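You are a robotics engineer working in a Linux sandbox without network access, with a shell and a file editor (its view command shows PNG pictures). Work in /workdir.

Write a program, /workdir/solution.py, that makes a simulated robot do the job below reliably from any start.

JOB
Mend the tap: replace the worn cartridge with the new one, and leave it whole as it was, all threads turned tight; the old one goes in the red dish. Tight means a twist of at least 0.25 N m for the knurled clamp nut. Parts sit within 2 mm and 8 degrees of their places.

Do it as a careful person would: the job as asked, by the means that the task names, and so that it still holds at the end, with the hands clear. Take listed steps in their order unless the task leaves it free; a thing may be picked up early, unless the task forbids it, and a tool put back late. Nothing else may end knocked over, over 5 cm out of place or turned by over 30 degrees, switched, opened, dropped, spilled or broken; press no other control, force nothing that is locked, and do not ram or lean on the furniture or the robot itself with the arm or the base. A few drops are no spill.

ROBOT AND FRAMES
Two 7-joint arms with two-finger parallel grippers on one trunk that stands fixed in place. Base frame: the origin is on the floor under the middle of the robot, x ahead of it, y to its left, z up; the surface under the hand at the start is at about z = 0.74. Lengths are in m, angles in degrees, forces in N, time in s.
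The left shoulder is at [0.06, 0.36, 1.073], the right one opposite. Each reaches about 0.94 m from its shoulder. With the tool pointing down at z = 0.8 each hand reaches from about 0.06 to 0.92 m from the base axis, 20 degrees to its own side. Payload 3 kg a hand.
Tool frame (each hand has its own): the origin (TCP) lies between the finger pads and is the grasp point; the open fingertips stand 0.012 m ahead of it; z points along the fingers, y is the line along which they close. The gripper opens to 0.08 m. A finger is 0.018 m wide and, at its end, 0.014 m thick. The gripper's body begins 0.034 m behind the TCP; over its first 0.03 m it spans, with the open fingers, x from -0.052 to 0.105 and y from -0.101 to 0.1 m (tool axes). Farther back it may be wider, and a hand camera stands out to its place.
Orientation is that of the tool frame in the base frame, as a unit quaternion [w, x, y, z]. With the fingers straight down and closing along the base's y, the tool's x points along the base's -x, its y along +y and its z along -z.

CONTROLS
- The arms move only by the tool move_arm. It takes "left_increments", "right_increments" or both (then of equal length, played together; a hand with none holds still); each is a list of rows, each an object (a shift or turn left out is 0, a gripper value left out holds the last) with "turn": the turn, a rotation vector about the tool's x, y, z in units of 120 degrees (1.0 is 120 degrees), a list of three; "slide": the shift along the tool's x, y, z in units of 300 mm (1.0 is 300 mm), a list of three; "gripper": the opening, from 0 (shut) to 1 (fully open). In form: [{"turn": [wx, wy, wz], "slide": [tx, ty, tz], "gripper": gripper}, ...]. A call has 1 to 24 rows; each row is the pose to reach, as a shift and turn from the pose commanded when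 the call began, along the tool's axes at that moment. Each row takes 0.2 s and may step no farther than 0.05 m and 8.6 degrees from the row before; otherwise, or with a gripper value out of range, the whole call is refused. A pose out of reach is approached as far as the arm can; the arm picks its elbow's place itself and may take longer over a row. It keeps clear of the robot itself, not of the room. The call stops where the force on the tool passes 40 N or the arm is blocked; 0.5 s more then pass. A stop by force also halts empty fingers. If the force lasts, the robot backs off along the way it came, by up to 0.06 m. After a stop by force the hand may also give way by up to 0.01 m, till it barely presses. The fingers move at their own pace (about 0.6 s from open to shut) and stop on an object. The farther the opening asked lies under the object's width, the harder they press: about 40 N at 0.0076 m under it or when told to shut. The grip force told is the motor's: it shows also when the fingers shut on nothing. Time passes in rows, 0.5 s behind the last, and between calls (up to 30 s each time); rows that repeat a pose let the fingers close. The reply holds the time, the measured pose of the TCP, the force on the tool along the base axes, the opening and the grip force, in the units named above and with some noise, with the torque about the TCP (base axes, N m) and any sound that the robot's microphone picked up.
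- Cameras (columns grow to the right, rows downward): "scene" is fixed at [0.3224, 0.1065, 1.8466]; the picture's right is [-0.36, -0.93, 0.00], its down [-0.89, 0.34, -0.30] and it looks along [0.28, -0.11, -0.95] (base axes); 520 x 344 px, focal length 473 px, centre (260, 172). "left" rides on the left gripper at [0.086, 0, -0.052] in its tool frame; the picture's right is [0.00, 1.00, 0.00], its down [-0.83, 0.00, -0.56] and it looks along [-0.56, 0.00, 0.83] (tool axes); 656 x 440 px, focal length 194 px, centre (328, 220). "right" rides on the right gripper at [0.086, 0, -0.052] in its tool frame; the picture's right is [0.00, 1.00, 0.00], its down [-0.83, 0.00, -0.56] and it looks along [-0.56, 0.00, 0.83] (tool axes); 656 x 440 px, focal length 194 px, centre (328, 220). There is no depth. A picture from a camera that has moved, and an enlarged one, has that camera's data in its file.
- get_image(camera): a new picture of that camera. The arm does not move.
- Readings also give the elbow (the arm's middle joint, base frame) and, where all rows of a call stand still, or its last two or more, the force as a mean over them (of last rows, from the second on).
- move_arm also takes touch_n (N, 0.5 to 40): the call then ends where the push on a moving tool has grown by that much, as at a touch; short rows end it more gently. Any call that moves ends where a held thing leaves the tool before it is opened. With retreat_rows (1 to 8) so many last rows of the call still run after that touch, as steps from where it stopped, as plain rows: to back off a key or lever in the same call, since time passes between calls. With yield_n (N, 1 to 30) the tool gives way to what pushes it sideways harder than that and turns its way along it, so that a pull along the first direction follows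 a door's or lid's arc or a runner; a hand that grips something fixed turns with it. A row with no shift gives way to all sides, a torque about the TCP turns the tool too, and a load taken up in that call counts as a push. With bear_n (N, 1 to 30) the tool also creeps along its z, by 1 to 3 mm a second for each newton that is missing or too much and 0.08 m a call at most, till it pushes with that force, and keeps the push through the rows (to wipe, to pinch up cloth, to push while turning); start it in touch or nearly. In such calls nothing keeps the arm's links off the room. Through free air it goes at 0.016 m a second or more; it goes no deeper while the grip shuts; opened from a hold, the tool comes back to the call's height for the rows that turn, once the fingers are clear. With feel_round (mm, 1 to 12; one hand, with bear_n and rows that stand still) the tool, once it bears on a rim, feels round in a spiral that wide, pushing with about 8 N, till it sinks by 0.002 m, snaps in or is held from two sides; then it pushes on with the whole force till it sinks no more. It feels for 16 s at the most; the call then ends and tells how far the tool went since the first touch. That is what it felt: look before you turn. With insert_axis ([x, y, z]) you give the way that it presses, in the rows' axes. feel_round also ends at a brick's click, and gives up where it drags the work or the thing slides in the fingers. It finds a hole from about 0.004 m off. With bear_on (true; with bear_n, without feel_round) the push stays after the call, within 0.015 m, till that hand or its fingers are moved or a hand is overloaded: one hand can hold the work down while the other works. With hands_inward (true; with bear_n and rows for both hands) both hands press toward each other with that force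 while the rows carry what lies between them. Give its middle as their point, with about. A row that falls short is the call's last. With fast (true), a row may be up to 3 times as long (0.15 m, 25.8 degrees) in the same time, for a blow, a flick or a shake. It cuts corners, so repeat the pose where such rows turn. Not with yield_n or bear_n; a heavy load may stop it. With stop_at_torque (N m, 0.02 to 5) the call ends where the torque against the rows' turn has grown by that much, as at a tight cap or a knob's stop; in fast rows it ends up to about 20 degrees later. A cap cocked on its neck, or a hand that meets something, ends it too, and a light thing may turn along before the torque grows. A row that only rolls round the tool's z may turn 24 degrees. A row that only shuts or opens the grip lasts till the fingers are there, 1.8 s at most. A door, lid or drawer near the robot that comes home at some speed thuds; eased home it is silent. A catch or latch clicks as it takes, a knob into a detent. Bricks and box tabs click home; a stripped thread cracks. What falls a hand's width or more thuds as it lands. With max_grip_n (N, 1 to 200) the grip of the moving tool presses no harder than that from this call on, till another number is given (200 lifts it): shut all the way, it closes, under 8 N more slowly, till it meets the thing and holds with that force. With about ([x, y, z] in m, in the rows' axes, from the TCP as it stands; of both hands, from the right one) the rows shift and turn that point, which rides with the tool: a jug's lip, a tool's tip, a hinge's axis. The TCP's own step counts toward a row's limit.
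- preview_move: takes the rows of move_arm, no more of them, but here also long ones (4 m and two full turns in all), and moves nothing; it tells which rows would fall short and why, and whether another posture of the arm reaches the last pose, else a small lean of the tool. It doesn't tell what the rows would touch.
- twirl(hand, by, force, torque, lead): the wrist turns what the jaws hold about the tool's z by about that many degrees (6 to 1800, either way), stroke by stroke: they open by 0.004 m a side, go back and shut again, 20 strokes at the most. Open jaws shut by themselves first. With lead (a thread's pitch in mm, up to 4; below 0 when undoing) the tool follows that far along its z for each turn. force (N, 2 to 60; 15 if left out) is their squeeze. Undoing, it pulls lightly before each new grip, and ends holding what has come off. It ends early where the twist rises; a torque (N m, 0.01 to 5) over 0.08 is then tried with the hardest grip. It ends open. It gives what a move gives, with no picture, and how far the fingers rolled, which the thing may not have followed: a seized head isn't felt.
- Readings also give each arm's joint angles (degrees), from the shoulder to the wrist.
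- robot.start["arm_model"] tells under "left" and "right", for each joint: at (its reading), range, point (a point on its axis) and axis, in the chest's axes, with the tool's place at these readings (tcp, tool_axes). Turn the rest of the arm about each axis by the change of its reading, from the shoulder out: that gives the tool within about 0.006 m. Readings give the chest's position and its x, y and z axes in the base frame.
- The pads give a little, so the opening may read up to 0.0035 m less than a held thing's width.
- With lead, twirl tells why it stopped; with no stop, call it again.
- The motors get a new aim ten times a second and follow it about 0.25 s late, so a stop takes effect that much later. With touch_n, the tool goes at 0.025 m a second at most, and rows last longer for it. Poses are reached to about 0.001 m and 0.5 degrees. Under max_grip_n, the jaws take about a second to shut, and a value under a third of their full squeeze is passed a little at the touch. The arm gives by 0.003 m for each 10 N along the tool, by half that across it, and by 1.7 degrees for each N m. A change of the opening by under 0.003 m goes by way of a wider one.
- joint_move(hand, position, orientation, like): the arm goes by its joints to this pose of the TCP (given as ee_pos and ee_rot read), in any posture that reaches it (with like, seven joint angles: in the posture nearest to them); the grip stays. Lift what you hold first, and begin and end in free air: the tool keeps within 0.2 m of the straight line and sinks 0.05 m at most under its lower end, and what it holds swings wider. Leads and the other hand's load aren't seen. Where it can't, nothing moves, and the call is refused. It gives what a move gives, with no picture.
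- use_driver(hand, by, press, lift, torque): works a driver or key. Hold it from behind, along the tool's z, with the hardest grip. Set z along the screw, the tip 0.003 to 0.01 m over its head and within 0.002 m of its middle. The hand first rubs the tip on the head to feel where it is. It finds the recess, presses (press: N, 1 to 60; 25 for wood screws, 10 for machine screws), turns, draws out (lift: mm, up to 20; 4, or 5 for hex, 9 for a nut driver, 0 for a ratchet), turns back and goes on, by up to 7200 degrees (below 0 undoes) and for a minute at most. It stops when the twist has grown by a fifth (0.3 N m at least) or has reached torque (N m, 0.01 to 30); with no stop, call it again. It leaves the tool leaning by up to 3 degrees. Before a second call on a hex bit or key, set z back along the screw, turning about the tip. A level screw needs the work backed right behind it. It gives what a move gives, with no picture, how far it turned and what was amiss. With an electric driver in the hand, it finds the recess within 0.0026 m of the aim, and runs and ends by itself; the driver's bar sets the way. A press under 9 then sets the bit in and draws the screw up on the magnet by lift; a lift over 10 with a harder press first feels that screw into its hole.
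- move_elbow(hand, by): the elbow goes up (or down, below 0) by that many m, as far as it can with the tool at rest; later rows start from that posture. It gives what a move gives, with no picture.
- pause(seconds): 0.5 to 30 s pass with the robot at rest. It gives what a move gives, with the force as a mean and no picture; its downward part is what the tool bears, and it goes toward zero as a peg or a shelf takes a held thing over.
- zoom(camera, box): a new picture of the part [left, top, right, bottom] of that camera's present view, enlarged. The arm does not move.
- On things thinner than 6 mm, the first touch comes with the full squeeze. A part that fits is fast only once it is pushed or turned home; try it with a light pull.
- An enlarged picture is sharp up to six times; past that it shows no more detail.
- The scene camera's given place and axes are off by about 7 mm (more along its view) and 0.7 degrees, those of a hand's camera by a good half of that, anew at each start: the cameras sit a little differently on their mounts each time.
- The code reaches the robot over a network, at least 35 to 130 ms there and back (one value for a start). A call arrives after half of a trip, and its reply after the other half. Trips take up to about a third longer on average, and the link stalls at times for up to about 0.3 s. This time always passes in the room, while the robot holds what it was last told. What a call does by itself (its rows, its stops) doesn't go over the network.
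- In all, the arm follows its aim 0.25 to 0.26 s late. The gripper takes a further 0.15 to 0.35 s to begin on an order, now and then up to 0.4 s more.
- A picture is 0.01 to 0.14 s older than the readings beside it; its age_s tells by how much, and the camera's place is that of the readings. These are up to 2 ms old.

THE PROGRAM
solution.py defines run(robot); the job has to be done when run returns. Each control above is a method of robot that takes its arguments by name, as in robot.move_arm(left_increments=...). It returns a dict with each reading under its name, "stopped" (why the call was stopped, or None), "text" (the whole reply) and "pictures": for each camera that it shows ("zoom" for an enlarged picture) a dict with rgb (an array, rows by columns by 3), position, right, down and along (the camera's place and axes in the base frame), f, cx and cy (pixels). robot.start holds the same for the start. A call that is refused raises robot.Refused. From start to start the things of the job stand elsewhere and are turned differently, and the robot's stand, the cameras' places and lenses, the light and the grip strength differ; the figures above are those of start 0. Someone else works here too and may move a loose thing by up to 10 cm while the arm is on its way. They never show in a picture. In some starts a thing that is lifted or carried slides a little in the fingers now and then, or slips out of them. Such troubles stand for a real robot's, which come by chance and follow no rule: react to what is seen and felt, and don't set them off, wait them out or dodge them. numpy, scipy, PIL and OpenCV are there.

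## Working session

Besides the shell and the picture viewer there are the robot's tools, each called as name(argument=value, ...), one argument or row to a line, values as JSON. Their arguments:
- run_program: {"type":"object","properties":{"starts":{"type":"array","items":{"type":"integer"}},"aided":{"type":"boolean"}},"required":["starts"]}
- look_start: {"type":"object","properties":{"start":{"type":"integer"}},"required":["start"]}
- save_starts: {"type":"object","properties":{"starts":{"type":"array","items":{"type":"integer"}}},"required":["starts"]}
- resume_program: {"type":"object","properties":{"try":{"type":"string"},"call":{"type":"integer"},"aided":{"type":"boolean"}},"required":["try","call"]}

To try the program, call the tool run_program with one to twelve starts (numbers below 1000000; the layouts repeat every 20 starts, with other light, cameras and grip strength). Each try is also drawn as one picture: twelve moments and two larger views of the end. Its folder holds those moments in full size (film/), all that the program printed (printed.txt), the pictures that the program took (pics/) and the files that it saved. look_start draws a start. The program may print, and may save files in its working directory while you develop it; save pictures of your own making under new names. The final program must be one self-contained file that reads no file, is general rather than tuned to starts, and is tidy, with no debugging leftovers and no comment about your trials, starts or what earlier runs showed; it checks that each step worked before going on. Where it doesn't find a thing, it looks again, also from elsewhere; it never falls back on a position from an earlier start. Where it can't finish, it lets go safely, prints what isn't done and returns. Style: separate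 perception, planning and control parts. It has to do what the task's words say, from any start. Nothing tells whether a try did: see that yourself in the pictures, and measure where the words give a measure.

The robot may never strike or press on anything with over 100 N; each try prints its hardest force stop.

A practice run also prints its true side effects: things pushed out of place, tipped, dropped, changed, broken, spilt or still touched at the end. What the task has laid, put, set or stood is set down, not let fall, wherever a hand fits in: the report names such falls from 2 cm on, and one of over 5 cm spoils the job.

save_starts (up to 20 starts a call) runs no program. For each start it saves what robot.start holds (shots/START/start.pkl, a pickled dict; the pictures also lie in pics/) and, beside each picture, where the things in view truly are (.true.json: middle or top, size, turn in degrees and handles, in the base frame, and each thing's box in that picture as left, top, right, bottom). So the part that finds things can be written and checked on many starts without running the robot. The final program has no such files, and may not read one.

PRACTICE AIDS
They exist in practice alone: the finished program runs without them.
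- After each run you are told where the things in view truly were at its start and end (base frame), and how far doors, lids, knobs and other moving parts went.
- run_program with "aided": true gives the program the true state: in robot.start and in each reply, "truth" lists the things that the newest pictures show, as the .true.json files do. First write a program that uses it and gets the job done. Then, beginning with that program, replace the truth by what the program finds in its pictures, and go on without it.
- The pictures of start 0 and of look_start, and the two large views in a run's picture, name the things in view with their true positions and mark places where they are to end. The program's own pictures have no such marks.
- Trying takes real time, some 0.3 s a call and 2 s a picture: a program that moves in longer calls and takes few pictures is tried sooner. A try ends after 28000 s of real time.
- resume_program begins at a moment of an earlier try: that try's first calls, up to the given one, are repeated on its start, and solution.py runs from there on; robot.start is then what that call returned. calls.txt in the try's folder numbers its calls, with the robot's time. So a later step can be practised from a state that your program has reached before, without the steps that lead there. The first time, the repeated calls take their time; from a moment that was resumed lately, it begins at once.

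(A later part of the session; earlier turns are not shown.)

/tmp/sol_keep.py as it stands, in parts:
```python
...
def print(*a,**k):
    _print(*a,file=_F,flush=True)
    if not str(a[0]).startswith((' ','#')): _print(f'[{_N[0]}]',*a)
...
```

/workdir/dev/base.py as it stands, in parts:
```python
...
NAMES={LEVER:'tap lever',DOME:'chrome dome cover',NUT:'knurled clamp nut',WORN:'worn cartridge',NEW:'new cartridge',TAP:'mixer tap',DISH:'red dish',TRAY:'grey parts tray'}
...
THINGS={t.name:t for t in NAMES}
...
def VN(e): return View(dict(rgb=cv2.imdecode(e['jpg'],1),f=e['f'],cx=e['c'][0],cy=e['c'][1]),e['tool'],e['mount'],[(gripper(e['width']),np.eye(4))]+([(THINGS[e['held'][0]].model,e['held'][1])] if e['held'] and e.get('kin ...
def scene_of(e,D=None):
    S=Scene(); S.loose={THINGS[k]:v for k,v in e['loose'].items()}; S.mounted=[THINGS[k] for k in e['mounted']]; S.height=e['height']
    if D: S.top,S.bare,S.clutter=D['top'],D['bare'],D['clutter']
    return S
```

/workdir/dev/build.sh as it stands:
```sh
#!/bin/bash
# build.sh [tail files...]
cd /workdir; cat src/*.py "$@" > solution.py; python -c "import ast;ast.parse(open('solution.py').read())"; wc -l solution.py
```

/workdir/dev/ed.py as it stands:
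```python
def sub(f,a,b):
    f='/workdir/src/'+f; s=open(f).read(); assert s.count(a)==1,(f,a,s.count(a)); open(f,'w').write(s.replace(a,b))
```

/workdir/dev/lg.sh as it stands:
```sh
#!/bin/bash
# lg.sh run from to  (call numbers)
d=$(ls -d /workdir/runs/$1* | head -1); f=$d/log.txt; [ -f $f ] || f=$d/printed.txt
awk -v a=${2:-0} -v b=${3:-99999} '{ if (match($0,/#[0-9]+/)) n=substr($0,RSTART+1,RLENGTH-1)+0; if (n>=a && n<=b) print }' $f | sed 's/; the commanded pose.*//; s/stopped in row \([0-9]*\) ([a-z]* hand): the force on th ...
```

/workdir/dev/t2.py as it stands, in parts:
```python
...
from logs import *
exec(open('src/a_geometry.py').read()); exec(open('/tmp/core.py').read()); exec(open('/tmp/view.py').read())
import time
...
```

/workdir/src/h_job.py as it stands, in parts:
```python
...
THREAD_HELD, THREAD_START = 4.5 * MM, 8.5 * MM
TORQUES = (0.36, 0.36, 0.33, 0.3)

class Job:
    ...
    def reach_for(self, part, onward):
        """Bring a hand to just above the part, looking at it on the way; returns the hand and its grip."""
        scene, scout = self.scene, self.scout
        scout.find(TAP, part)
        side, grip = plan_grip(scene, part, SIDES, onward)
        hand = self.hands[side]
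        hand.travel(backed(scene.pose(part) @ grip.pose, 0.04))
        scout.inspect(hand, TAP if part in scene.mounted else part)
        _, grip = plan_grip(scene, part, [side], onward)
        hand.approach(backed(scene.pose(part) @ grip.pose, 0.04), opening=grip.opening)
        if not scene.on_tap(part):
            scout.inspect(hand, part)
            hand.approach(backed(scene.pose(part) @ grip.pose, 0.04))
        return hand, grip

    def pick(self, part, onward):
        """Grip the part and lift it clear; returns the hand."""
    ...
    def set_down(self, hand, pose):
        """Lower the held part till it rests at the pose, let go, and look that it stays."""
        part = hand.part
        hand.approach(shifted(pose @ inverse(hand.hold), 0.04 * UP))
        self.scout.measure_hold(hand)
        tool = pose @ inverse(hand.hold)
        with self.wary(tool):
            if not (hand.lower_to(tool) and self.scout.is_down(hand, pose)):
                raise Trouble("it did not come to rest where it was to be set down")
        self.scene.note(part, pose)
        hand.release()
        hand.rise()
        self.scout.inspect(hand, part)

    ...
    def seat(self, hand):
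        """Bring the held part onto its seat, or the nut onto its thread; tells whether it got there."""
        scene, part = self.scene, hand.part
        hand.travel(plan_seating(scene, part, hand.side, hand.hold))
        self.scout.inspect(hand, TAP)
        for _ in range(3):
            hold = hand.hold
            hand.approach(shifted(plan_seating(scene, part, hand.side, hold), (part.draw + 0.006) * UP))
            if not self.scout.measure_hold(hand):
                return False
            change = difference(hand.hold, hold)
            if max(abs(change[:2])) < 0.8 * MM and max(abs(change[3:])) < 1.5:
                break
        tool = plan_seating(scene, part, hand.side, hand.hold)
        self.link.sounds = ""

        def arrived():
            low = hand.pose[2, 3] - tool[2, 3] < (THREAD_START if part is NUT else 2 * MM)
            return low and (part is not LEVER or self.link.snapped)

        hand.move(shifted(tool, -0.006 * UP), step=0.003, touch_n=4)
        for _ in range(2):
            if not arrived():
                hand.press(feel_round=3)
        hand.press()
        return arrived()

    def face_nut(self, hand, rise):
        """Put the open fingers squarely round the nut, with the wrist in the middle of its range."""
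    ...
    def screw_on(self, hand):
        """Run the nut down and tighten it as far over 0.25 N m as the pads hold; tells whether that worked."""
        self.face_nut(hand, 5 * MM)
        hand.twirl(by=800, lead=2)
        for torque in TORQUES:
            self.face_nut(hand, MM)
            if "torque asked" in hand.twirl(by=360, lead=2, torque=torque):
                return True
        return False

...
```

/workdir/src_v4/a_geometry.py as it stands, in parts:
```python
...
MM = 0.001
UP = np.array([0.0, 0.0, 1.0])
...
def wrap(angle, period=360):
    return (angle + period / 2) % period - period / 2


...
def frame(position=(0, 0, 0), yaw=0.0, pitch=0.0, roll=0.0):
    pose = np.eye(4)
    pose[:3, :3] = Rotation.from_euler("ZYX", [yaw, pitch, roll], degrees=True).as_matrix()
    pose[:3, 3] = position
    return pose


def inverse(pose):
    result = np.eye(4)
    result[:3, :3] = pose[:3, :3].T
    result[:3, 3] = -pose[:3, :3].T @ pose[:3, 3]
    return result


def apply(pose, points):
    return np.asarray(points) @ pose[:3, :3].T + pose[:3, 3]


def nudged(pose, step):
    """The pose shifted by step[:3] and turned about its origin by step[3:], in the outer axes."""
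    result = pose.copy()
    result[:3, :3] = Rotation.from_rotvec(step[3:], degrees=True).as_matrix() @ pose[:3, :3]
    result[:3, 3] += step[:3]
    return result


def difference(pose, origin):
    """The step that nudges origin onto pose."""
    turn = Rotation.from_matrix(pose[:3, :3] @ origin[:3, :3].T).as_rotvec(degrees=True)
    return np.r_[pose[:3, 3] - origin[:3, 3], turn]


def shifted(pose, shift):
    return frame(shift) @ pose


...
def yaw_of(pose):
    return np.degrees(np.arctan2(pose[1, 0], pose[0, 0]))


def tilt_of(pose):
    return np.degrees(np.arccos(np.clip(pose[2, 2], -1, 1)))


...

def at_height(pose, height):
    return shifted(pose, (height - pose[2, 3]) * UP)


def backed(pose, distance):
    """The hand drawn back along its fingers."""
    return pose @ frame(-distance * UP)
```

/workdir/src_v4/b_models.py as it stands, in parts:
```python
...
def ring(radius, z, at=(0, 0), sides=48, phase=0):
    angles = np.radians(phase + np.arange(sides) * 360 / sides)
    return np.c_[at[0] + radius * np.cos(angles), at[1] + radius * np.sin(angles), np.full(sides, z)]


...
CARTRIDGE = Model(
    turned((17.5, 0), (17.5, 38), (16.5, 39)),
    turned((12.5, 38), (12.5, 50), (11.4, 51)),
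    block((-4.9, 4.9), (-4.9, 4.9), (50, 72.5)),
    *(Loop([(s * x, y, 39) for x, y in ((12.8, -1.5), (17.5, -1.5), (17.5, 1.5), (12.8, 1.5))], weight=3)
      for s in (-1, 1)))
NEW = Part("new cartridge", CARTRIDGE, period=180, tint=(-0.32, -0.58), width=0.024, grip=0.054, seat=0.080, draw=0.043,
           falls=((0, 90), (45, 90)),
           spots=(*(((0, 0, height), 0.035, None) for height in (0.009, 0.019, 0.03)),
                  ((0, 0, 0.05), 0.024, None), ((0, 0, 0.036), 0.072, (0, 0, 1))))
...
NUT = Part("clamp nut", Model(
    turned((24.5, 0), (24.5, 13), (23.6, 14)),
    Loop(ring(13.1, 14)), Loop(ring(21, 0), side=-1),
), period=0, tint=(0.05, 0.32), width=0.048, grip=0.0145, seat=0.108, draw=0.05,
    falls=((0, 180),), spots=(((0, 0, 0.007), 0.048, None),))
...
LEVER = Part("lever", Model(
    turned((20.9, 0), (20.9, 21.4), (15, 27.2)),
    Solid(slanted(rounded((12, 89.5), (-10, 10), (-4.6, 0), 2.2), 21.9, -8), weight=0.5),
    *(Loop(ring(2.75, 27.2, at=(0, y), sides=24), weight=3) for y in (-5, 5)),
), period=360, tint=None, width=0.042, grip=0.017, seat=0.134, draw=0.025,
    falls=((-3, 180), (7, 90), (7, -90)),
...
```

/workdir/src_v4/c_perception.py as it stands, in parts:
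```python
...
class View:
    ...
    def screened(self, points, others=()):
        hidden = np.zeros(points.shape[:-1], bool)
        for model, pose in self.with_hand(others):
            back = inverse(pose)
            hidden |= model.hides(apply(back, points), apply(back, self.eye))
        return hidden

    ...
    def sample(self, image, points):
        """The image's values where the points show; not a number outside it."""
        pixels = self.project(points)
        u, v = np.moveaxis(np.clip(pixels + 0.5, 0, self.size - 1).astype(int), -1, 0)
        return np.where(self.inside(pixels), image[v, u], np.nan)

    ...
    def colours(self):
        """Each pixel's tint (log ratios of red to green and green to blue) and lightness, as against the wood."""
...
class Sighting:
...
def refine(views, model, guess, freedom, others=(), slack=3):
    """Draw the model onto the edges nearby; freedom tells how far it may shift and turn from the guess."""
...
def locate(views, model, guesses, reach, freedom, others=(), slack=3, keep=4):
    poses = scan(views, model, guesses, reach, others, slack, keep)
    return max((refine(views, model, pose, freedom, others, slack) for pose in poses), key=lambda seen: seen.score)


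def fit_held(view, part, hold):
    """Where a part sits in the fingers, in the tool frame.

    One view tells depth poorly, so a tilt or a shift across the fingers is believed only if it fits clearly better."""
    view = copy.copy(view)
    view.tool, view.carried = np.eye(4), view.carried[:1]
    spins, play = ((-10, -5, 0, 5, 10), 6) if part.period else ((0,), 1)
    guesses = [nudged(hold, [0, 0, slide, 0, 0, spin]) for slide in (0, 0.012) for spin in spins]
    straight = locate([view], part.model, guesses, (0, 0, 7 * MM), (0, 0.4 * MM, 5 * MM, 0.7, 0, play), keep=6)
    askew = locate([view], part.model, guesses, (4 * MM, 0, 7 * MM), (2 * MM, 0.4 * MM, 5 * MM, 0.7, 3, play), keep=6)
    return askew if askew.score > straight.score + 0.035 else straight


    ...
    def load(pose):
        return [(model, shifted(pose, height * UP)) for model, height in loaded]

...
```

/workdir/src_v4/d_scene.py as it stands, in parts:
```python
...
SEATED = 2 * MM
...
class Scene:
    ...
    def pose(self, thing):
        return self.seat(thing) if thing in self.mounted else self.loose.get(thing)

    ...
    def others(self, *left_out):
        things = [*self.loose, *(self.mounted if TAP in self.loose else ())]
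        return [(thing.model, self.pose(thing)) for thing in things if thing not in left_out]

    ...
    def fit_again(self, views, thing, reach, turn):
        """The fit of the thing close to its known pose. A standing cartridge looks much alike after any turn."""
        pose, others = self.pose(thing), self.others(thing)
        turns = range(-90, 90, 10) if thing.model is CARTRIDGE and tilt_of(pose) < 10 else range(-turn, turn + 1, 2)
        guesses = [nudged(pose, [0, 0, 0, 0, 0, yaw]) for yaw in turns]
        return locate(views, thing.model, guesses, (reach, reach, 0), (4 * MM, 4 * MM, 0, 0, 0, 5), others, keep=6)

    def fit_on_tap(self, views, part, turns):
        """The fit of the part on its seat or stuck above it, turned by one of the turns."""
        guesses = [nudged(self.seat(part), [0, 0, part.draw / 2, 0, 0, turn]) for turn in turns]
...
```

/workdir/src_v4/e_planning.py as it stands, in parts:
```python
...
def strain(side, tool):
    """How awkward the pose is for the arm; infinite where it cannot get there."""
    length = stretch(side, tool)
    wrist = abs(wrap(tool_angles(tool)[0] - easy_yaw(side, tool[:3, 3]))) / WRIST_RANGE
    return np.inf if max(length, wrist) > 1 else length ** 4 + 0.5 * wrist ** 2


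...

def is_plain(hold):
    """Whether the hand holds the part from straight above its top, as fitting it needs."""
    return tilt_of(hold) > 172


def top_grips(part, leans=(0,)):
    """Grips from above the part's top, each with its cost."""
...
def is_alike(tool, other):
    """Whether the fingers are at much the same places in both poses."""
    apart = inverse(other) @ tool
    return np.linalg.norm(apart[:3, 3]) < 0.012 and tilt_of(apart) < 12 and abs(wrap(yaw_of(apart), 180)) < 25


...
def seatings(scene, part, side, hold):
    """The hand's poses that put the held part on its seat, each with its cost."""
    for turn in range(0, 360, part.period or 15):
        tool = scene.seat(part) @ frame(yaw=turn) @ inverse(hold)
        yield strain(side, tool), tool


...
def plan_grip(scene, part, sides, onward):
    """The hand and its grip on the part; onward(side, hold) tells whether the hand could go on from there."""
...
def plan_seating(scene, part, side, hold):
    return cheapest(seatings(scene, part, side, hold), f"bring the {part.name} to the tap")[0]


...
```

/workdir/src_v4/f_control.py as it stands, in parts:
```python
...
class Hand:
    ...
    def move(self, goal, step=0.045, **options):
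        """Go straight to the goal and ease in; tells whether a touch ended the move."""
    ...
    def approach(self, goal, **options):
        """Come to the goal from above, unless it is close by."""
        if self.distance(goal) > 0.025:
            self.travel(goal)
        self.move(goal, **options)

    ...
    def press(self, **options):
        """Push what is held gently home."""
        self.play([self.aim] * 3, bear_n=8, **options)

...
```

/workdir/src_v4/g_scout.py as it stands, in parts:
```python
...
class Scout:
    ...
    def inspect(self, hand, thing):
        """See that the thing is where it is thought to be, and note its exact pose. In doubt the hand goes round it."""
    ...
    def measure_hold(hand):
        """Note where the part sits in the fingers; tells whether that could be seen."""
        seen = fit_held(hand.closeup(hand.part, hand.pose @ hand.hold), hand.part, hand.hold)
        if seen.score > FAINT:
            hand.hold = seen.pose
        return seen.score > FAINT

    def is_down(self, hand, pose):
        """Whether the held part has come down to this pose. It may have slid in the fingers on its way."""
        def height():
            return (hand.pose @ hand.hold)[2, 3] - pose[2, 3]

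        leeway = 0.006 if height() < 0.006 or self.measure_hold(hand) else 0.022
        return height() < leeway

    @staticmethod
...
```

```bash
cd /workdir; python - <<'E'
import sys; sys.path.insert(0,'dev')
from ed import sub
sub('h_job.py','TORQUES = (0.36, 0.36, 0.33, 0.3)','TORQUES = (0.35, 0.33, 0.33, 0.3)')
sub('h_job.py','''as far over 0.25 N m as the pads hold; tells whether that worked."""''','''well over 0.25 N m; tells whether the twist rose that far."""''')
sub('h_job.py','''        tool = plan_seating(scene, part, hand.side, hand.hold)
        self.link.sounds = ""

        def arrived():
            low = hand.pose[2, 3] - tool[2, 3] < (THREAD_START if part is NUT else 2 * MM)
            return low and (part is not LEVER or self.link.snapped)

        hand.move(shifted(tool, -0.006 * UP), step=0.003, touch_n=4)
        for _ in range(2):
            if not arrived():
                hand.press(feel_round=3)
        hand.press()
        return arrived()
''','''        self.link.sounds = ""

        def arrived():
            height = scene.seat(part)[2, 3] + (THREAD_START if part is NUT else SEATED)
            return self.scout.is_below(hand, height) and (part is not LEVER or self.link.snapped)

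        hand.move(shifted(plan_seating(scene, part, hand.side, hand.hold), -0.006 * UP), step=0.003, touch_n=4)
        for _ in range(2):
            if arrived():
                break
            hand.press(feel_round=3)
        hand.press()
        return arrived()
''')
sub('h_job.py','''self.scout.is_down(hand, pose)):''','''self.scout.is_below(hand, pose[2, 3] + 0.006, doubt=0.016)):''')
sub('g_scout.py','''    def is_down(self, hand, pose):
        """Whether the held part has come down to this pose. It may have slid in the fingers on its way."""
        def height():
            return (hand.pose @ hand.hold)[2, 3] - pose[2, 3]

        leeway = 0.006 if height() < 0.006 or self.measure_hold(hand) else 0.022
        return height() < leeway
''','''    def is_below(self, hand, height, doubt=0.0):
        """Whether the held part is below this height. It may have slid in the fingers, by doubt if that is not seen."""
        def excess():
            return (hand.pose @ hand.hold)[2, 3] - height

        leeway = 0 if excess() < 0 or self.measure_hold(hand) else doubt
        return excess() < leeway
''')
sub('h_job.py','''            scout.inspect(hand, part)
            hand.approach(backed(scene.pose(part) @ grip.pose, 0.04))
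        return hand, grip''','''            scout.inspect(hand, part)
            if not is_alike(backed(scene.pose(part) @ grip.pose, 0.04), hand.aim):
                _, grip = plan_grip(scene, part, [side], onward)
            hand.approach(backed(scene.pose(part) @ grip.pose, 0.04), opening=grip.opening)
        return hand, grip''')
sub('e_planning.py','''    """The hand's poses that put the held part on its seat, each with its cost."""
    for turn in range(0, 360, part.period or 15):
        tool = scene.seat(part) @ frame(yaw=turn) @ inverse(hold)
        yield strain(side, tool), tool''','''    """The hand's poses that put the held part on its seat, each with its cost; a round part is best as it was."""
    for turn in range(0, 360, part.period or 15):
        tool = scene.seat(part) @ frame(yaw=turn) @ inverse(hold)
        yield strain(side, tool) + (0 if part.period else abs(wrap(turn)) / 45), tool''')
sub('c_perception.py','''def fit_held(view, part, hold):''','''def notches_across(views, pose, others=()):
    """Whether the grey notches in the new cartridge's blue shoulder show at right angles to where the pose has them.

    The edges tell that poorly, since the stem is square."""
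    spots = apply(pose, [MM * ring(15.2, 39.2, sides=4, phase=phase) for phase in (0, -22, 22)])
    vote = 0
    for view in views:
        warmth = view.sample(view.colours[0].sum(axis=2), spots)
        warmth[view.screened(spots, [(CARTRIDGE, pose), *others])] = np.nan
        vote += np.nansum((warmth[0] - np.fmax(warmth[1], warmth[2]) - 0.15) * [1, -1, 1, -1])
    return vote < 0


def fit_held(view, part, hold):''')
sub('c_perception.py','''    return askew if askew.score > straight.score + 0.035 else straight
''','''    seen = askew if askew.score > straight.score + 0.035 else straight
    if part is NEW and is_plain(hold) and notches_across([view], seen.pose):
        return refine([view], part.model, seen.pose @ frame(yaw=90), (0, 0, MM, 0, 0, play))
    return seen
''')
sub('d_scene.py','''        pose, others = self.pose(thing), self.others(thing)
        turns = range(-90, 90, 10) if thing.model is CARTRIDGE and tilt_of(pose) < 10 else range(-turn, turn + 1, 2)
        guesses = [nudged(pose, [0, 0, 0, 0, 0, yaw]) for yaw in turns]
        return locate(views, thing.model, guesses, (reach, reach, 0), (4 * MM, 4 * MM, 0, 0, 0, 5), others, keep=6)
''','''        pose, others = self.pose(thing), self.others(thing)
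        standing, turns, play = tilt_of(pose) < 10, range(-turn, turn + 1, 2), 5
        if thing.model is CARTRIDGE and standing:
            turns = range(-45, 45, 10) if thing is NEW else turns
        guesses = [nudged(pose, [0, 0, 0, 0, 0, yaw]) for yaw in turns]
        return locate(views, thing.model, guesses, (reach, reach, 0), (4 * MM, 4 * MM, 0, 0, 0, 5), others, keep=6)
''')
E
grep -n "def fit_again" -A10 src/d_scene.py
```

```text
135:    def fit_again(self, views, thing, reach, turn):
136-        """The fit of the thing close to its known pose. A standing cartridge looks much alike after any turn."""
137-        pose, others = self.pose(thing), self.others(thing)
138-        standing, turns, play = tilt_of(pose) < 10, range(-turn, turn + 1, 2), 5
139-        if thing.model is CARTRIDGE and standing:
140-            turns = range(-45, 45, 10) if thing is NEW else turns
141-        guesses = [nudged(pose, [0, 0, 0, 0, 0, yaw]) for yaw in turns]
142-        return locate(views, thing.model, guesses, (reach, reach, 0), (4 * MM, 4 * MM, 0, 0, 0, 5), others, keep=6)
143-
144-    def fit_on_tap(self, views, part, turns):
145-        """The fit of the part on its seat or stuck above it, turned by one of the turns."""
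```

```bash
cd /workdir; python - <<'E'
import sys; sys.path.insert(0,'dev')
from ed import sub
sub('d_scene.py','''        standing, turns, play = tilt_of(pose) < 10, range(-turn, turn + 1, 2), 5
        if thing.model is CARTRIDGE and standing:
            turns = range(-45, 45, 10) if thing is NEW else turns
        guesses = [nudged(pose, [0, 0, 0, 0, 0, yaw]) for yaw in turns]
        return locate(views, thing.model, guesses, (reach, reach, 0), (4 * MM, 4 * MM, 0, 0, 0, 5), others, keep=6)
''','''        standing, turns, play = tilt_of(pose) < 10, range(-turn, turn + 1, 2), 5
        if standing and thing.model is CARTRIDGE:
            turns = range(-90, 90, 10)
        elif standing and not thing.period:
            turns, play = [0], 0
        guesses, freedom = [nudged(pose, [0, 0, 0, 0, 0, yaw]) for yaw in turns], (4 * MM, 4 * MM, 0, 0, 0, play)
        seen = locate(views, thing.model, guesses, (reach, reach, 0), freedom, others, keep=6)
        if standing and thing is NEW and notches_across(views, seen.pose, others):
            quarter = frame(yaw=90 if difference(seen.pose, pose)[5] < 0 else -90)
            return refine(views, thing.model, seen.pose @ quarter, freedom, others)
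        return seen
''')
sub('e_planning.py','''def is_plain(hold):
    """Whether the hand holds the part from straight above its top, as fitting it needs."""
    return tilt_of(hold) > 172


''','')
sub('a_geometry.py','''def at_height(pose, height):''','''def is_plain(hold):
    """Whether a hand holds a part from straight above its top, as fitting it needs."""
    return tilt_of(hold) > 172


def at_height(pose, height):''')
E
cd dev; cat > t39.py <<'E'
from base import *
bad=0;n=0; R={}
for d in sorted(glob.glob('/workdir/runs/0[34]*')):
    if not os.path.exists(d+'/log.pkl') or int(d.split('/')[-1][:3])<38: continue
    D=pickle.load(open(d+'/log.pkl','rb'))
    for i,e in enumerate(D['log']):
        if e.get('kind') in ('fit_again','fit_held') and e['thing'] in('new cartridge','chrome','dome cover','clamp nut') and NAMES[THINGS[e['thing']]] in e['truth'] and tilt_of(e['pose'])<10 and e['score']>0.2:
            th=THINGS[e['thing']]; T=e['truth'][NAMES[th]]
            if np.linalg.norm(apply(e['pose'],th.model.middle)-T['centre'])>0.01: continue
            if th is not NEW and (e['kind']=='fit_held' or i%3): continue
            v=VN(e)
            if e['kind']=='fit_held': s=fit_held(v,th,e['held'][1]); p=v.tool@s.pose
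            else:
                S=scene_of(e); 
                if S.pose(th) is None: continue
                s=S.fit_again([v],th,0.012,6); p=s.pose
            err=wrap(yaw_of(p)-T['yaw'],180) if th is NEW else 0; dd=np.linalg.norm((p-e['pose'])[:3,3])*1000
            R.setdefault((th.name,e['kind']),[]).append((abs(err),dd,s.score-e['score']))
            if abs(err)>4 or dd>1: print(d[-12:],e['kind'],th.name,e['call'],round(err),round(dd,1),round(s.score,2),round(e['score'],2))
for k,r in R.items(): print(k,len(r),np.percentile(r,[0,50,100],axis=0).T.round(2).tolist())
E
time python t39.py
```

```text
/040_start56 fit_again new cartridge 132 0 2.4 0.38 0.2
/040_start56 fit_again new cartridge 134 0 1.0 0.36 0.2
('dome cover', 'fit_again') 49 [[0.0, 0.0, 0.0], [0.0, 0.0, 0.55], [-0.02, -0.01, 0.07]]
('clamp nut', 'fit_again') 51 [[0.0, 0.0, 0.0], [0.0, 0.0, 0.02], [-0.02, -0.0, 0.01]]
('new cartridge', 'fit_again') 103 [[0.02, 0.34, 2.65], [0.0, 0.0, 2.38], [-0.0, 0.0, 0.18]]
('new cartridge', 'fit_held') 55 [[0.0, 0.3, 3.88], [0.0, 0.0, 0.04], [-0.0, 0.0, 0.0]]
real	2m11.337s
user	2m10.713s
sys	0m0.679s
```

```bash
cd /workdir; dev/build.sh dev/tail.py; awk 'length>120' src/*.py
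```

```text
1861 solution.py
```

run_program(
  starts=[73,74,75,76,77,78,79,80,81,82,83,84],
  aided=true,
)

```text
start 73: the program ran to its end; ended at 667 s after 256 calls; force stops 0; side effects: none; picture: runs/051_start73/film.png
truly, at the start (base frame, m): mixer tap middle [0.562, -0.126, 0.798], turned -131.0 degrees; new cartridge middle [0.554, 0.131, 0.78], turned 72.0 degrees; chrome dome cover middle [0.58, -0.105, 0.859], turned -131.0 degrees; tap lever middle [0.557, -0.131, 0.892], turned -131.0 degrees; mixer scrap top [0.519, -0.317, 0.744], turned -101.0 degrees; red dish middle [0.519, -0.317, 0.751], turned -101.0 degrees
truly, at the end (base frame, m): mixer tap middle [0.562, -0.126, 0.798], turned -131.0 degrees; new cartridge middle [0.58, -0.105, 0.856], turned 49.0 degrees; chrome dome cover middle [0.58, -0.106, 0.859], turned -131.0 degrees; tap lever middle [0.557, -0.131, 0.892], turned -131.0 degrees; worn cartridge middle [0.52, -0.317, 0.78], turned -140.0 degrees; mixer scrap top [0.519, -0.317, 0.744], turned -101.0 degrees
[151] Trying to fit the clamp nut: the clamp nut slipped out of the fingers.
[256] The tap is mended.

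start 74: the program ran to its end; ended at 640 s after 236 calls; force stops 0; side effects: none; picture: runs/051_start74/film.png
truly, at the start (base frame, m): mixer tap middle [0.684, 0.054, 0.798], turned -52.0 degrees; new cartridge middle [0.612, 0.51, 0.777], turned -75.0 degrees; chrome dome cover middle [0.667, 0.076, 0.859], turned -52.0 degrees; tap lever middle [0.688, 0.049, 0.892], turned -52.0 degrees; mixer scrap top [0.577, -0.181, 0.744], turned -65.0 degrees; grey parts tray middle [0.541, 0.327, 0.746], turned -87.0 degrees; red dish middle [0.577, -0.181, 0.751], turned -65.0 degrees
truly, at the end (base frame, m): mixer tap middle [0.684, 0.054, 0.798], turned -52.0 degrees; new cartridge middle [0.667, 0.075, 0.856], turned -52.0 degrees; chrome dome cover middle [0.667, 0.075, 0.859], turned -52.0 degrees; tap lever middle [0.688, 0.049, 0.892], turned -52.0 degrees; worn cartridge middle [0.577, -0.182, 0.78], turned -100.0 degrees; mixer scrap top [0.577, -0.181, 0.744], turned -65.0 degrees
[153] Trying to fit the clamp nut: the clamp nut slipped out of the fingers.
[236] The tap is mended.

start 75: the program ran to its end; ended at 999 s after 687 calls; force stops 0; side effects: mixer dome on the floor; picture: runs/051_start75/film.png
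truly, at the start (base frame, m): mixer tap middle [0.704, -0.073, 0.798], turned -116.0 degrees; new cartridge middle [0.756, 0.134, 0.777], turned 74.0 degrees; chrome dome cover middle [0.716, -0.049, 0.859], turned -116.0 degrees; tap lever middle [0.701, -0.079, 0.892], turned -116.0 degrees; mixer scrap top [0.561, -0.276, 0.744], turned -65.0 degrees; red dish middle [0.561, -0.276, 0.751], turned -65.0 degrees; grey parts tray middle [0.563, 0.189, 0.746], turned -88.0 degrees
truly, at the end (base frame, m): mixer tap middle [0.704, -0.073, 0.798], turned -116.0 degrees; new cartridge middle [0.756, 0.134, 0.777], turned 74.0 degrees; knurled clamp nut middle [0.716, -0.049, 0.855], turned -116.0 degrees; tap lever middle [0.692, -0.38, 0.758], turned -121.0 degrees; worn cartridge middle [0.716, -0.049, 0.856], turned -116.0 degrees; mixer scrap top [0.561, -0.276, 0.744], turned -65.0 degrees
truly, parts that move: baby oil bottle flip lid turns from 0 (shut) to 150 (open) degrees: -0 at the start, -0 to -0 on the way, -0 at the end
[75] Trying to take the dome cover off: the dome cover slipped out of the fingers.
[165] Trying to take the dome cover off: the dome cover is not found.
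[266] Trying to take the dome cover off: the dome cover is not found.
[379] Trying to take the dome cover off: the dome cover is not found.
[480] Trying to take the dome cover off: the dome cover is not found.
[583] Trying to take the dome cover off: the dome cover is not found.
[686] Trying to take the dome cover off: the dome cover is not found.
[687] Not done: take the dome cover off; take the clamp nut off; put the worn cartridge in the red dish; fit the new cartridge; fit the clamp nut; fit the dome cover; fit the lever; see that the worn cartridge is still in the dish; clear the hands.

start 76: the program ran to its end; ended at 685 s after 265 calls; force stops 1, the hardest at 40 N; side effects: none; picture: runs/051_start76/film.png
truly, at the start (base frame, m): mixer tap middle [0.543, -0.001, 0.798], turned -97.0 degrees; new cartridge middle [0.572, 0.305, 0.78], turned 144.0 degrees; chrome dome cover middle [0.547, 0.026, 0.859], turned -97.0 degrees; tap lever middle [0.542, -0.008, 0.892], turned -97.0 degrees; mixer scrap top [0.465, -0.188, 0.744], turned -81.0 degrees; grey parts tray middle [0.541, 0.327, 0.746], turned -106.0 degrees; red dish middle [0.465, -0.188, 0.751], turned -81.0 degrees; paddle wheel middle [0.775, -0.345, 0.769], turned -100.0 degrees
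truly, at the end (base frame, m): mixer tap middle [0.543, -0.001, 0.798], turned -97.0 degrees; chrome dome cover middle [0.547, 0.026, 0.859], turned -135.0 degrees; knurled clamp nut middle [0.546, 0.026, 0.855], turned -114.0 degrees; tap lever middle [0.542, -0.008, 0.892], turned -97.0 degrees; worn cartridge middle [0.464, -0.188, 0.78], turned -80.0 degrees; mixer scrap top [0.465, -0.188, 0.744], turned -81.0 degrees
truly, parts that move: baby oil bottle flip lid turns from 0 (shut) to 150 (open) degrees: -0 at the start, -0 to -0 on the way, -0 at the end
[205] Trying to fit the dome cover: the dome cover is not where it was.
[265] The tap is mended.

start 77: the program ran to its end; ended at 749 s after 287 calls; force stops 0; side effects: none; picture: runs/051_start77/film.png
truly, at the start (base frame, m): mixer tap middle [0.643, -0.102, 0.798], turned -87.0 degrees; new cartridge middle [0.67, 0.119, 0.78], turned 112.0 degrees; chrome dome cover middle [0.642, -0.074, 0.859], turned -87.0 degrees; tap lever middle [0.643, -0.108, 0.892], turned -87.0 degrees; mixer scrap top [0.632, -0.315, 0.744], turned -114.0 degrees; grey parts tray middle [0.691, 0.182, 0.746], turned -106.0 degrees; red dish middle [0.632, -0.315, 0.751], turned -114.0 degrees
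truly, at the end (base frame, m): mixer tap middle [0.643, -0.101, 0.798], turned -87.0 degrees; new cartridge middle [0.641, -0.074, 0.856], turned 93.0 degrees; chrome dome cover middle [0.642, -0.073, 0.859], turned -85.0 degrees; tap lever middle [0.687, -0.496, 0.753], turned -62.0 degrees; worn cartridge middle [0.633, -0.315, 0.78], turned -140.0 degrees; mixer scrap top [0.632, -0.315, 0.744], turned -114.0 degrees
[213] Trying to fit the lever: the lever slipped out of the fingers.
[242] Trying to fit the lever: the robot refused joint_move (it found no way there; nothing moved).
[249] Trying to fit the lever: the robot refused joint_move (it found no way there; nothing moved).
[256] Trying to fit the lever: the robot refused joint_move (it found no way there; nothing moved).
[263] Trying to fit the lever: the robot refused joint_move (it found no way there; nothing moved).
[270] Trying to fit the lever: the robot refused joint_move (it found no way there; nothing moved).
[277] Trying to fit the lever: the robot refused joint_move (it found no way there; nothing moved).
[287] Not done: fit the lever; see that the worn cartridge is still in the dish; clear the hands.

start 78: the program ran to its end; ended at 587 s after 223 calls; force stops 0; side effects: none; picture: runs/051_start78/film.png
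truly, at the start (base frame, m): mixer tap middle [0.597, -0.046, 0.798], turned -51.0 degrees; new cartridge middle [0.406, 0.255, 0.777], turned -109.0 degrees; chrome dome cover middle [0.58, -0.025, 0.859], turned -51.0 degrees; tap lever middle [0.601, -0.052, 0.892], turned -51.0 degrees; mixer scrap top [0.572, -0.255, 0.744], turned -119.0 degrees; grey parts tray middle [0.573, 0.221, 0.746], turned -103.0 degrees; red dish middle [0.572, -0.255, 0.751], turned -119.0 degrees; tap leaflet middle [0.832, 0.04, 0.873], turned -95.0 degrees; paddle wheel middle [0.775, -0.445, 0.769], turned -100.0 degrees
truly, at the end (base frame, m): mixer tap middle [0.597, -0.046, 0.798], turned -51.0 degrees; new cartridge middle [0.579, -0.024, 0.856], turned -51.0 degrees; chrome dome cover middle [0.579, -0.024, 0.859], turned -51.0 degrees; tap lever middle [0.601, -0.051, 0.892], turned -51.0 degrees; worn cartridge middle [0.573, -0.255, 0.78], turned -120.0 degrees; mixer scrap top [0.572, -0.255, 0.744], turned -119.0 degrees
[223] The tap is mended.

start 79: the program ran to its end; ended at 618 s after 214 calls; force stops 0; side effects: none; picture: runs/051_start79/film.png
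truly, at the start (base frame, m): mixer tap middle [0.469, -0.007, 0.798], turned -53.0 degrees; new cartridge middle [0.413, 0.273, 0.777], turned -81.0 degrees; chrome dome cover middle [0.453, 0.015, 0.859], turned -53.0 degrees; tap lever middle [0.473, -0.012, 0.892], turned -53.0 degrees; mixer scrap top [0.523, -0.235, 0.744], turned -66.0 degrees; grey parts tray middle [0.586, 0.253, 0.746], turned -91.0 degrees; red dish middle [0.523, -0.235, 0.751], turned -66.0 degrees
truly, at the end (base frame, m): mixer tap middle [0.464, -0.006, 0.798], turned -59.0 degrees; new cartridge middle [0.45, 0.018, 0.856], turned -60.0 degrees; chrome dome cover middle [0.45, 0.018, 0.859], turned -58.0 degrees; tap lever middle [0.468, -0.012, 0.892], turned -59.0 degrees; worn cartridge middle [0.524, -0.234, 0.78], turned -100.0 degrees; mixer scrap top [0.523, -0.235, 0.744], turned -66.0 degrees
truly, parts that move: baby oil bottle flip lid turns from 0 (shut) to 150 (open) degrees: -0 at the start, -0 to -0 on the way, -0 at the end
[214] The tap is mended.

start 80: the program ran to its end; ended at 627 s after 222 calls; force stops 0; side effects: none; picture: runs/051_start80/film.png
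truly, at the start (base frame, m): mixer tap middle [0.615, -0.073, 0.798], turned -109.0 degrees; new cartridge middle [0.509, 0.344, 0.777], turned -99.0 degrees; chrome dome cover middle [0.624, -0.047, 0.859], turned -109.0 degrees; tap lever middle [0.613, -0.079, 0.892], turned -109.0 degrees; mixer scrap top [0.663, -0.288, 0.744], turned -88.0 degrees; grey parts tray middle [0.655, 0.256, 0.746], turned -90.0 degrees; tap leaflet middle [0.91, -0.007, 0.873], turned -93.0 degrees
truly, at the end (base frame, m): mixer tap middle [0.615, -0.073, 0.798], turned -109.0 degrees; new cartridge middle [0.624, -0.047, 0.856], turned -109.0 degrees; chrome dome cover middle [0.624, -0.047, 0.859], turned -109.0 degrees; tap lever middle [0.613, -0.079, 0.892], turned -109.0 degrees; worn cartridge middle [0.663, -0.288, 0.78], turned -120.0 degrees; mixer scrap top [0.663, -0.288, 0.744], turned -88.0 degrees
[222] The tap is mended.

start 81: the program ran to its end; ended at 823 s after 318 calls; force stops 0; side effects: none; picture: runs/051_start81/film.png
truly, at the start (base frame, m): mixer tap middle [0.534, -0.141, 0.798], turned -49.0 degrees; new cartridge middle [0.532, 0.33, 0.777], turned -6.0 degrees; chrome dome cover middle [0.516, -0.121, 0.859], turned -49.0 degrees; tap lever middle [0.538, -0.146, 0.892], turned -49.0 degrees; mixer scrap top [0.5, -0.39, 0.744], turned -62.0 degrees; grey parts tray middle [0.454, 0.117, 0.746], turned -78.0 degrees; red dish middle [0.5, -0.39, 0.751], turned -62.0 degrees
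truly, at the end (base frame, m): mixer tap middle [0.533, -0.141, 0.798], turned -49.0 degrees; new cartridge middle [0.515, -0.12, 0.856], turned -49.0 degrees; chrome dome cover middle [0.515, -0.12, 0.859], turned -49.0 degrees; tap lever middle [0.538, -0.146, 0.892], turned -49.0 degrees; worn cartridge middle [0.5, -0.391, 0.78], turned -140.0 degrees; mixer scrap top [0.5, -0.39, 0.744], turned -62.0 degrees
[240] Trying to fit the lever: it does not go onto its seat.
[286] Trying to fit the lever: it does not go onto its seat.
[318] The tap is mended.

start 82: the program ran to its end; ended at 689 s after 256 calls; force stops 0; side effects: none; picture: runs/051_start82/film.png
truly, at the start (base frame, m): mixer tap middle [0.71, -0.006, 0.798], turned -58.0 degrees; new cartridge middle [0.667, 0.37, 0.78], turned -98.0 degrees; chrome dome cover middle [0.696, 0.017, 0.859], turned -58.0 degrees; tap lever middle [0.714, -0.012, 0.892], turned -58.0 degrees; mixer scrap top [0.64, -0.243, 0.744], turned -116.0 degrees; red dish middle [0.64, -0.243, 0.751], turned -116.0 degrees; grey parts tray middle [0.649, 0.276, 0.746], turned -63.0 degrees
truly, at the end (base frame, m): mixer tap middle [0.71, -0.006, 0.798], turned -59.0 degrees; new cartridge middle [0.696, 0.017, 0.856], turned -58.0 degrees; chrome dome cover middle [0.696, 0.017, 0.859], turned -62.0 degrees; tap lever middle [0.713, -0.012, 0.892], turned -59.0 degrees; worn cartridge middle [0.639, -0.243, 0.78], turned -99.0 degrees; mixer scrap top [0.64, -0.243, 0.744], turned -116.0 degrees
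[118] Trying to put the worn cartridge in the red dish: the worn cartridge slipped out of the fingers.
[256] The tap is mended.

start 83: the program ran to its end; ended at 611 s after 231 calls; force stops 0; side effects: none; picture: runs/051_start83/film.png
truly, at the start (base frame, m): mixer tap middle [0.604, -0.036, 0.798], turned -130.0 degrees; new cartridge middle [0.566, 0.241, 0.78], turned 132.0 degrees; chrome dome cover middle [0.622, -0.014, 0.859], turned -130.0 degrees; tap lever middle [0.6, -0.041, 0.892], turned -130.0 degrees; mixer scrap top [0.542, -0.284, 0.744], turned -114.0 degrees; red dish middle [0.542, -0.284, 0.751], turned -114.0 degrees; grey parts tray middle [0.578, 0.251, 0.746], turned -65.0 degrees; tap leaflet middle [0.888, -0.091, 0.873], turned -87.0 degrees
truly, at the end (base frame, m): mixer tap middle [0.604, -0.036, 0.798], turned -131.0 degrees; new cartridge middle [0.622, -0.016, 0.856], turned 49.0 degrees; chrome dome cover middle [0.623, -0.015, 0.859], turned -131.0 degrees; tap lever middle [0.6, -0.041, 0.892], turned -130.0 degrees; worn cartridge middle [0.542, -0.284, 0.78], turned -120.0 degrees; mixer scrap top [0.542, -0.284, 0.744], turned -114.0 degrees
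[231] The tap is mended.

start 84: the program ran to its end; ended at 706 s after 258 calls; force stops 0; side effects: none; picture: runs/051_start84/film.png
truly, at the start (base frame, m): mixer tap middle [0.574, -0.135, 0.798], turned -108.0 degrees; new cartridge middle [0.649, 0.148, 0.78], turned 89.0 degrees; chrome dome cover middle [0.583, -0.109, 0.859], turned -108.0 degrees; tap lever middle [0.572, -0.141, 0.892], turned -108.0 degrees; mixer scrap top [0.617, -0.324, 0.744], turned -98.0 degrees; grey parts tray middle [0.624, 0.135, 0.746], turned -122.0 degrees; tap leaflet middle [0.928, -0.026, 0.873], turned -73.0 degrees
truly, at the end (base frame, m): mixer tap middle [0.574, -0.135, 0.798], turned -109.0 degrees; new cartridge middle [0.583, -0.109, 0.856], turned 71.0 degrees; chrome dome cover middle [0.582, -0.108, 0.859], turned -109.0 degrees; tap lever middle [0.572, -0.141, 0.892], turned -109.0 degrees; worn cartridge middle [0.617, -0.324, 0.78], turned -120.0 degrees; mixer scrap top [0.617, -0.324, 0.744], turned -98.0 degrees
[159] Trying to fit the clamp nut: the clamp nut slipped out of the fingers.
[258] The tap is mended.
```

```bash
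cd /workdir; python dev/sum.py 051 | cut -c1-170; echo; dev/lg.sh 051_start75 60 80 230; echo; dev/lg.sh 051_start77 205 258 230
```

```text
051_start73 past 11.0 ['800.0', '286.0*'] tap 0.0 g 27.0 {'again': (0.22, 'tap'), 'held': (0.31, 'dome'), 'on_tap': (0.26, 'dome')} 3v 2 feel 1 []
051_start74 past 16.0 ['800.0', '338.0*'] tap 0.0 g 36.6 {'again': (0.31, 'worn'), 'held': (0.31, 'dome'), 'on_tap': (0.31, 'dome')} 3v 0 feel 1 []
051_start75 past None [] tap 0.0 g 36.2 {'again': (0.42, 'tap'), 'held': (0.34, 'lever')} 3v 0 feel 0 ['      #74 t=139 r play [] p=[0.5548, -0.0219, 0.9647] F=[0.8']
051_start76 past 17.0 ['646.0', '360.0', '64.0*'] tap 0.0 g 25.0 {'again': (0.01, 'dome'), 'held': (0.32, 'dome'), 'on_tap': (0.33, 'dome')} 3v 1 feel 1 []
051_start77 past 17.0 ['800.0', '359.0*'] tap 0.0 g 31.8 {'again': (0.33, 'lever'), 'held': (0.27, 'lever'), 'on_tap': (0.28, 'dome')} 3v 1 feel 0 []
051_start78 past 14.0 ['800.0', '312.0*'] tap 0.0 g 27.8 {'again': (0.24, 'tap'), 'held': (0.3, 'lever'), 'on_tap': (0.31, 'dome')} 3v 1 feel 0 []
051_start79 past 22.0 ['800.0', '360.0', '184.0*'] tap -6.0 g 29.3 {'again': (0.34, 'dome'), 'held': (0.26, 'dome'), 'on_tap': (0.31, 'dome')} 3v 0 feel 2 []
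051_start80 past 13.0 ['800.0', '360.0', '1.0*'] tap 0.0 g 27.6 {'again': (0.14, 'tap'), 'held': (0.31, 'dome'), 'on_tap': (0.34, 'dome')} 3v 1 feel 1 []
051_start81 past 12.0 ['800.0', '289.0*'] tap 0.0 g 36.3 {'again': (0.19, 'tap'), 'held': (0.18, 'lever'), 'on_tap': (0.29, 'dome')} 3v 6 feel 0 []
051_start82 past 12.0 ['800.0', '283.0*'] tap -1.0 g 31.2 {'again': (0.35, 'new'), 'held': (0.31, 'lever'), 'on_tap': (0.24, 'dome')} 3v 2 feel 3 []
051_start83 past 14.0 ['800.0', '276.0*'] tap -1.0 g 29.0 {'again': (0.03, 'tap'), 'held': (0.29, 'dome'), 'on_tap': (0.11, 'dome')} 3v 2 feel 0 []
051_start84 past 14.0 ['800.0', '307.0*'] tap -1.0 g 42.8 {'again': (0.18, 'tap'), 'held': (0.24, 'dome'), 'on_tap': (0.26, 'dome')} 3v 2 feel 3 []

 #60 fit_held1 lever s=0.34 p=[ 0.7096 -0.3498 0.7788] yaw=-119.8 tilt=0.7 change [ 0. -0.3 0.5] [ 0.7 0. -0.2] hold [ 0.3 -0.3 17.3] err [ 0.6 -0.1 -2. ] tyaw -120.0
 #61 t=113 r play ['touch_n'] p=[0.7098, -0.3501, 0.7675] F=[0.4, -0.2, -1.1] Tz=0.01 w=0.042 g=36.0 
 #62 t=115 r play ['touch_n'] p=[0.7101, -0.3499, 0.7569] F=[0.6, 0.3, -0.3] Tz=0.0 w=0.042 g=35.6 TOUCH8
 #63 t=116 r set_fingers [] p=[0.7101, -0.3499, 0.7569] F=[-0.5, -0.3, -0.2] Tz=-0.02 w=0.0719 g=0.1 
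 #65 fit_again1 lever s=0.48 p=[ 0.7091 -0.3509 0.74 ] yaw=-120.2 err [-0.1 -0.3 -0.9] tyaw -121.0
#65 t=118 pick ['dome cover'] []
 #67 fit_again1 tap s=0.47 p=[ 0.7159 -0.0485 0.74 ] yaw=-115.8 err [0.2 0.1 0.5] tyaw -116.0
 #70 t=130 r play ['touch_n'] p=[0.7165, -0.049, 0.8619] F=[0.0, 0.6, 0.3] Tz=0.03 w=0.08 g=0.0 
 #71 t=131 r set_fingers [] p=[0.7165, -0.0491, 0.8618] F=[0.1, 0.0, 0.0] Tz=0.03 w=0.0546 g=35.3 
 #72 t=135 r play ['touch_n'] p=[0.7172, -0.0495, 0.9119] F=[-0.2, -0.6, -0.2] Tz=-0.01 w=0.0546 g=34.8 
#73 t=136 park [] ['right']
 #74 t=139 r play [] p=[0.5548, -0.0219, 0.9647] F=[0.8, 0.5, -0.6] Tz=0.02 w=0.0462 g=0.0 thud, thud stopped in row 8 (right hand): the held thing left the tool
 #75 t=140 r set_fingers [] p=[0.555, -0.022, 0.9646] F=[0.2, -0.2, -0.3] Tz=-0.01 w=0.08 g=0.0 
Trying to take the dome cover off: the dome cover slipped out of the fingers.
#75 t=140 pick ['dome cover'] []
 #78 fit_around1 dome cover s=0.04 p=[ 0.6414 -0.1028 0.7839] yaw=-0.3 tilt=180.0 err [ 956.4 -709.8 759. ] tyaw -137.0 ttilt 180
 #79 fit_around1 dome cover s=0.03 p=[0.7701 0.1171 0.7659] yaw=0.2 tilt=180.0 err [1085.1 -489.9 741. ] tyaw -137.0 ttilt 180
 #80 fit_around1 dome cover s=0.01 p=[0.7327 0.1228 0.7659] yaw=-0.1 tilt=180.0 err [1047.7 -484.2 741. ] tyaw -137.0 ttilt 180

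 #205 fit_again1 lever s=0.48 p=[ 0.6701 -0.4795 0.7401] yaw=-139.8 err [ 0.1 0.5 -0.9] tyaw -140.0
 #207 fit_again1 lever s=0.45 p=[ 0.67 -0.4793 0.7401] yaw=-139.7 err [ 0. 0.7 -0.9] tyaw -140.0
 #209 t=602 r play ['touch_n'] p=[0.6698, -0.4798, 0.7573] F=[-0.5, 0.3, -0.1] Tz=0.0 w=0.0719 g=0.1 
 #210 t=604 r set_fingers [] p=[0.6702, -0.4801, 0.7574] F=[0.3, 0.7, 0.2] Tz=0.04 w=0.0418 g=29.2 
 #211 t=606 r play ['touch_n'] p=[0.6699, -0.48, 0.777] F=[-1.0, 0.4, -0.1] Tz=-0.01 w=0.0418 g=28.9 
 #212 t=608 r play [] p=[0.6681, -0.4794, 0.9515] F=[0.0, -0.3, -0.1] Tz=0.04 w=0.0327 g=0.1 stopped in row 7 (right hand): the held thing left the tool
 #213 t=609 r set_fingers [] p=[0.6684, -0.4795, 0.9513] F=[0.5, 0.3, -0.4] Tz=-0.02 w=0.072 g=0.0 
Trying to fit the lever: the lever slipped out of the fingers.
#213 t=609 fit ['lever'] []
#213 t=609 pick ['lever'] []
 #217 fit_around1 lever s=0.34 p=[ 0.7224 -0.5462 0.7696] yaw=-101.2 tilt=177.0 err [0.6 0.5 1.4] tyaw -104.0 ttilt 175
 #224 t=633 r joint_move ['hand', 'position', 'orientation', 'like'] p=[0.8012, -0.5331, 1.0306] F=[0.4, 0.0, 0.3] Tz=-0.02 w=0.072 g=0.1 [-13.0, 44.3, -0.3, 58.4, 0.1, 77.1, 67.7]
 #225 fit_around3 lever s=0.26 p=[ 0.7229 -0.5475 0.7696] yaw=-102.7 tilt=177.0 err [ 0.3 -0.5 1.4] tyaw -104.0 ttilt 175
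 #225 fit_askew3 lever s=0.39 p=[ 0.7235 -0.5471 0.766 ] yaw=-103.1 tilt=174.6 err [ 0.3 -0.6 -0.8] tyaw -104.0 ttilt 175
 #227 fit_again1 lever s=0.46 p=[ 0.7234 -0.5471 0.766 ] yaw=-103.3 tilt=174.6 err [ 0. -0.6 -0.8] tyaw -104.0 ttilt 175
 #229 fit_again1 lever s=0.35 p=[ 0.7236 -0.547 0.766 ] yaw=-102.1 tilt=174.6 err [ 1. -0.6 -0.8] tyaw -104.0 ttilt 175
 #231 t=663 r play ['touch_n'] p=[0.7238, -0.5472, 0.7668] F=[-0.4, -0.3, -0.4] Tz=0.01 w=0.06 g=0.1 
 #232 t=664 r set_fingers [] p=[0.7238, -0.5471, 0.7671] F=[-0.5, -0.2, 0.8] Tz=0.04 w=0.0421 g=30.2 
 #233 t=666 r play ['touch_n'] p=[0.7236, -0.5465, 0.7865] F=[-0.4, -0.5, 0.0] Tz=0.01 w=0.0422 g=29.6 
#234 t=668 hand_over [] ['right']
 #236 t=673 r joint_move ['hand', 'position', 'orientation', 'like'] p=[0.5195, -0.2499, 1.15] F=[-0.2, 0.1, -1.0] Tz=-0.01 w=0.0422 g=29.8 [13.0, -15.8, 0.4, 124.2, 0.2, 71.5, 13.0]
 #237 fit_held1 lever s=0.27 p=[ 0.5228 -0.2499 1.1483] yaw=-108.7 tilt=174.8 change [-3.5 0.1 0.9] [-1. 1.6 4.3] hold [-3.3 0. 1.7] err [ 1.9 -0.1 -0.9] tyaw -107.0 ttilt 176
 #241 t=679 r joint_move ['hand', 'position', 'orientation', 'like'] p=[0.5198, -0.2505, 1.1501] F=[0.2, -0.3, -1.0] Tz=-0.01 w=0.0422 g=29.5 [12.6, -15.8, 0.7, 124.1, 0.3, 71.4, 12.8]
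 #242 t=680 l joint_move ['hand', 'position', 'orientation', 'like'] p=[0.5196, 0.2496, 1.1496] F=[0.0, -0.1, 0.6] Tz=-0.04 w=0.0731 g=0.1 [12.7, -15.6, 0.7, 124.0, 0.3, 71.7, 13.1]
Trying to fit the lever: the robot refused joint_move (it found no way there; nothing moved).
#242 t=680 fit ['lever'] []
#242 t=680 hand_over [] ['right']
 #244 fit_held1 lever s=0.30 p=[ 0.5231 -0.2505 1.1485] yaw=-108.7 tilt=174.9 change [ 0. -0. -0.1] [-0.1 -0. 0. ] hold [-3.3 0. 1.6] err [ 2.2 0.4 -0.8] tyaw -107.0 ttilt 176
 #248 t=688 r joint_move ['hand', 'position', 'orientation', 'like'] p=[0.52, -0.2502, 1.1498] F=[-1.4, -0.6, -1.4] Tz=-0.02 w=0.0422 g=30.1 [12.3, -15.6, 1.0, 124.0, 0.2, 71.5, 13.4]
 #249 t=690 l joint_move ['hand', 'position', 'orientation', 'like'] p=[0.5206, 0.2496, 1.1495] F=[0.0, -0.6, 0.3] Tz=0.01 w=0.0731 g=0.1 [11.8, -15.4, 1.5, 123.8, 0.4, 71.8, 13.0]
Trying to fit the lever: the robot refused joint_move (it found no way there; nothing moved).
#249 t=690 fit ['lever'] []
#249 t=690 hand_over [] ['right']
 #251 fit_held1 lever s=0.31 p=[ 0.523 -0.2499 1.1487] yaw=-109.3 tilt=174.7 change [ 0. -0. -0.] [-0. -0. 0.1] hold [-3.3 -0. 1.6] err [ 1.7 -0. -0.4] tyaw -107.0 ttilt 176
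 #255 t=698 r joint_move ['hand', 'position', 'orientation', 'like'] p=[0.5205, -0.2503, 1.1503] F=[-0.4, -0.3, -1.9] Tz=-0.03 w=0.0416 g=27.6 [12.0, -15.5, 1.3, 123.8, 0.3, 71.7, 13.3]
 #256 t=700 l joint_move ['hand', 'position', 'orientation', 'like'] p=[0.5198, 0.2497, 1.1496] F=[-0.4, -1.5, -1.4] Tz=0.03 w=0.0731 g=0.1 [11.1, -15.6, 2.1, 123.9, 0.6, 71.8, 12.8]
Trying to fit the lever: the robot refused joint_move (it found no way there; nothing moved).
#256 t=700 fit ['lever'] []
#256 t=700 hand_over [] ['right']
 #258 fit_held1 lever s=0.27 p=[ 0.5235 -0.2506 1.1473] yaw=-114.2 tilt=174.8 change [ 0. -0.1 1.1] [-0. 0. 4.9] hold [-3.3 -0.2 2.7] err [1.4 0.5 0.1] tyaw -111.0 ttilt 178
```

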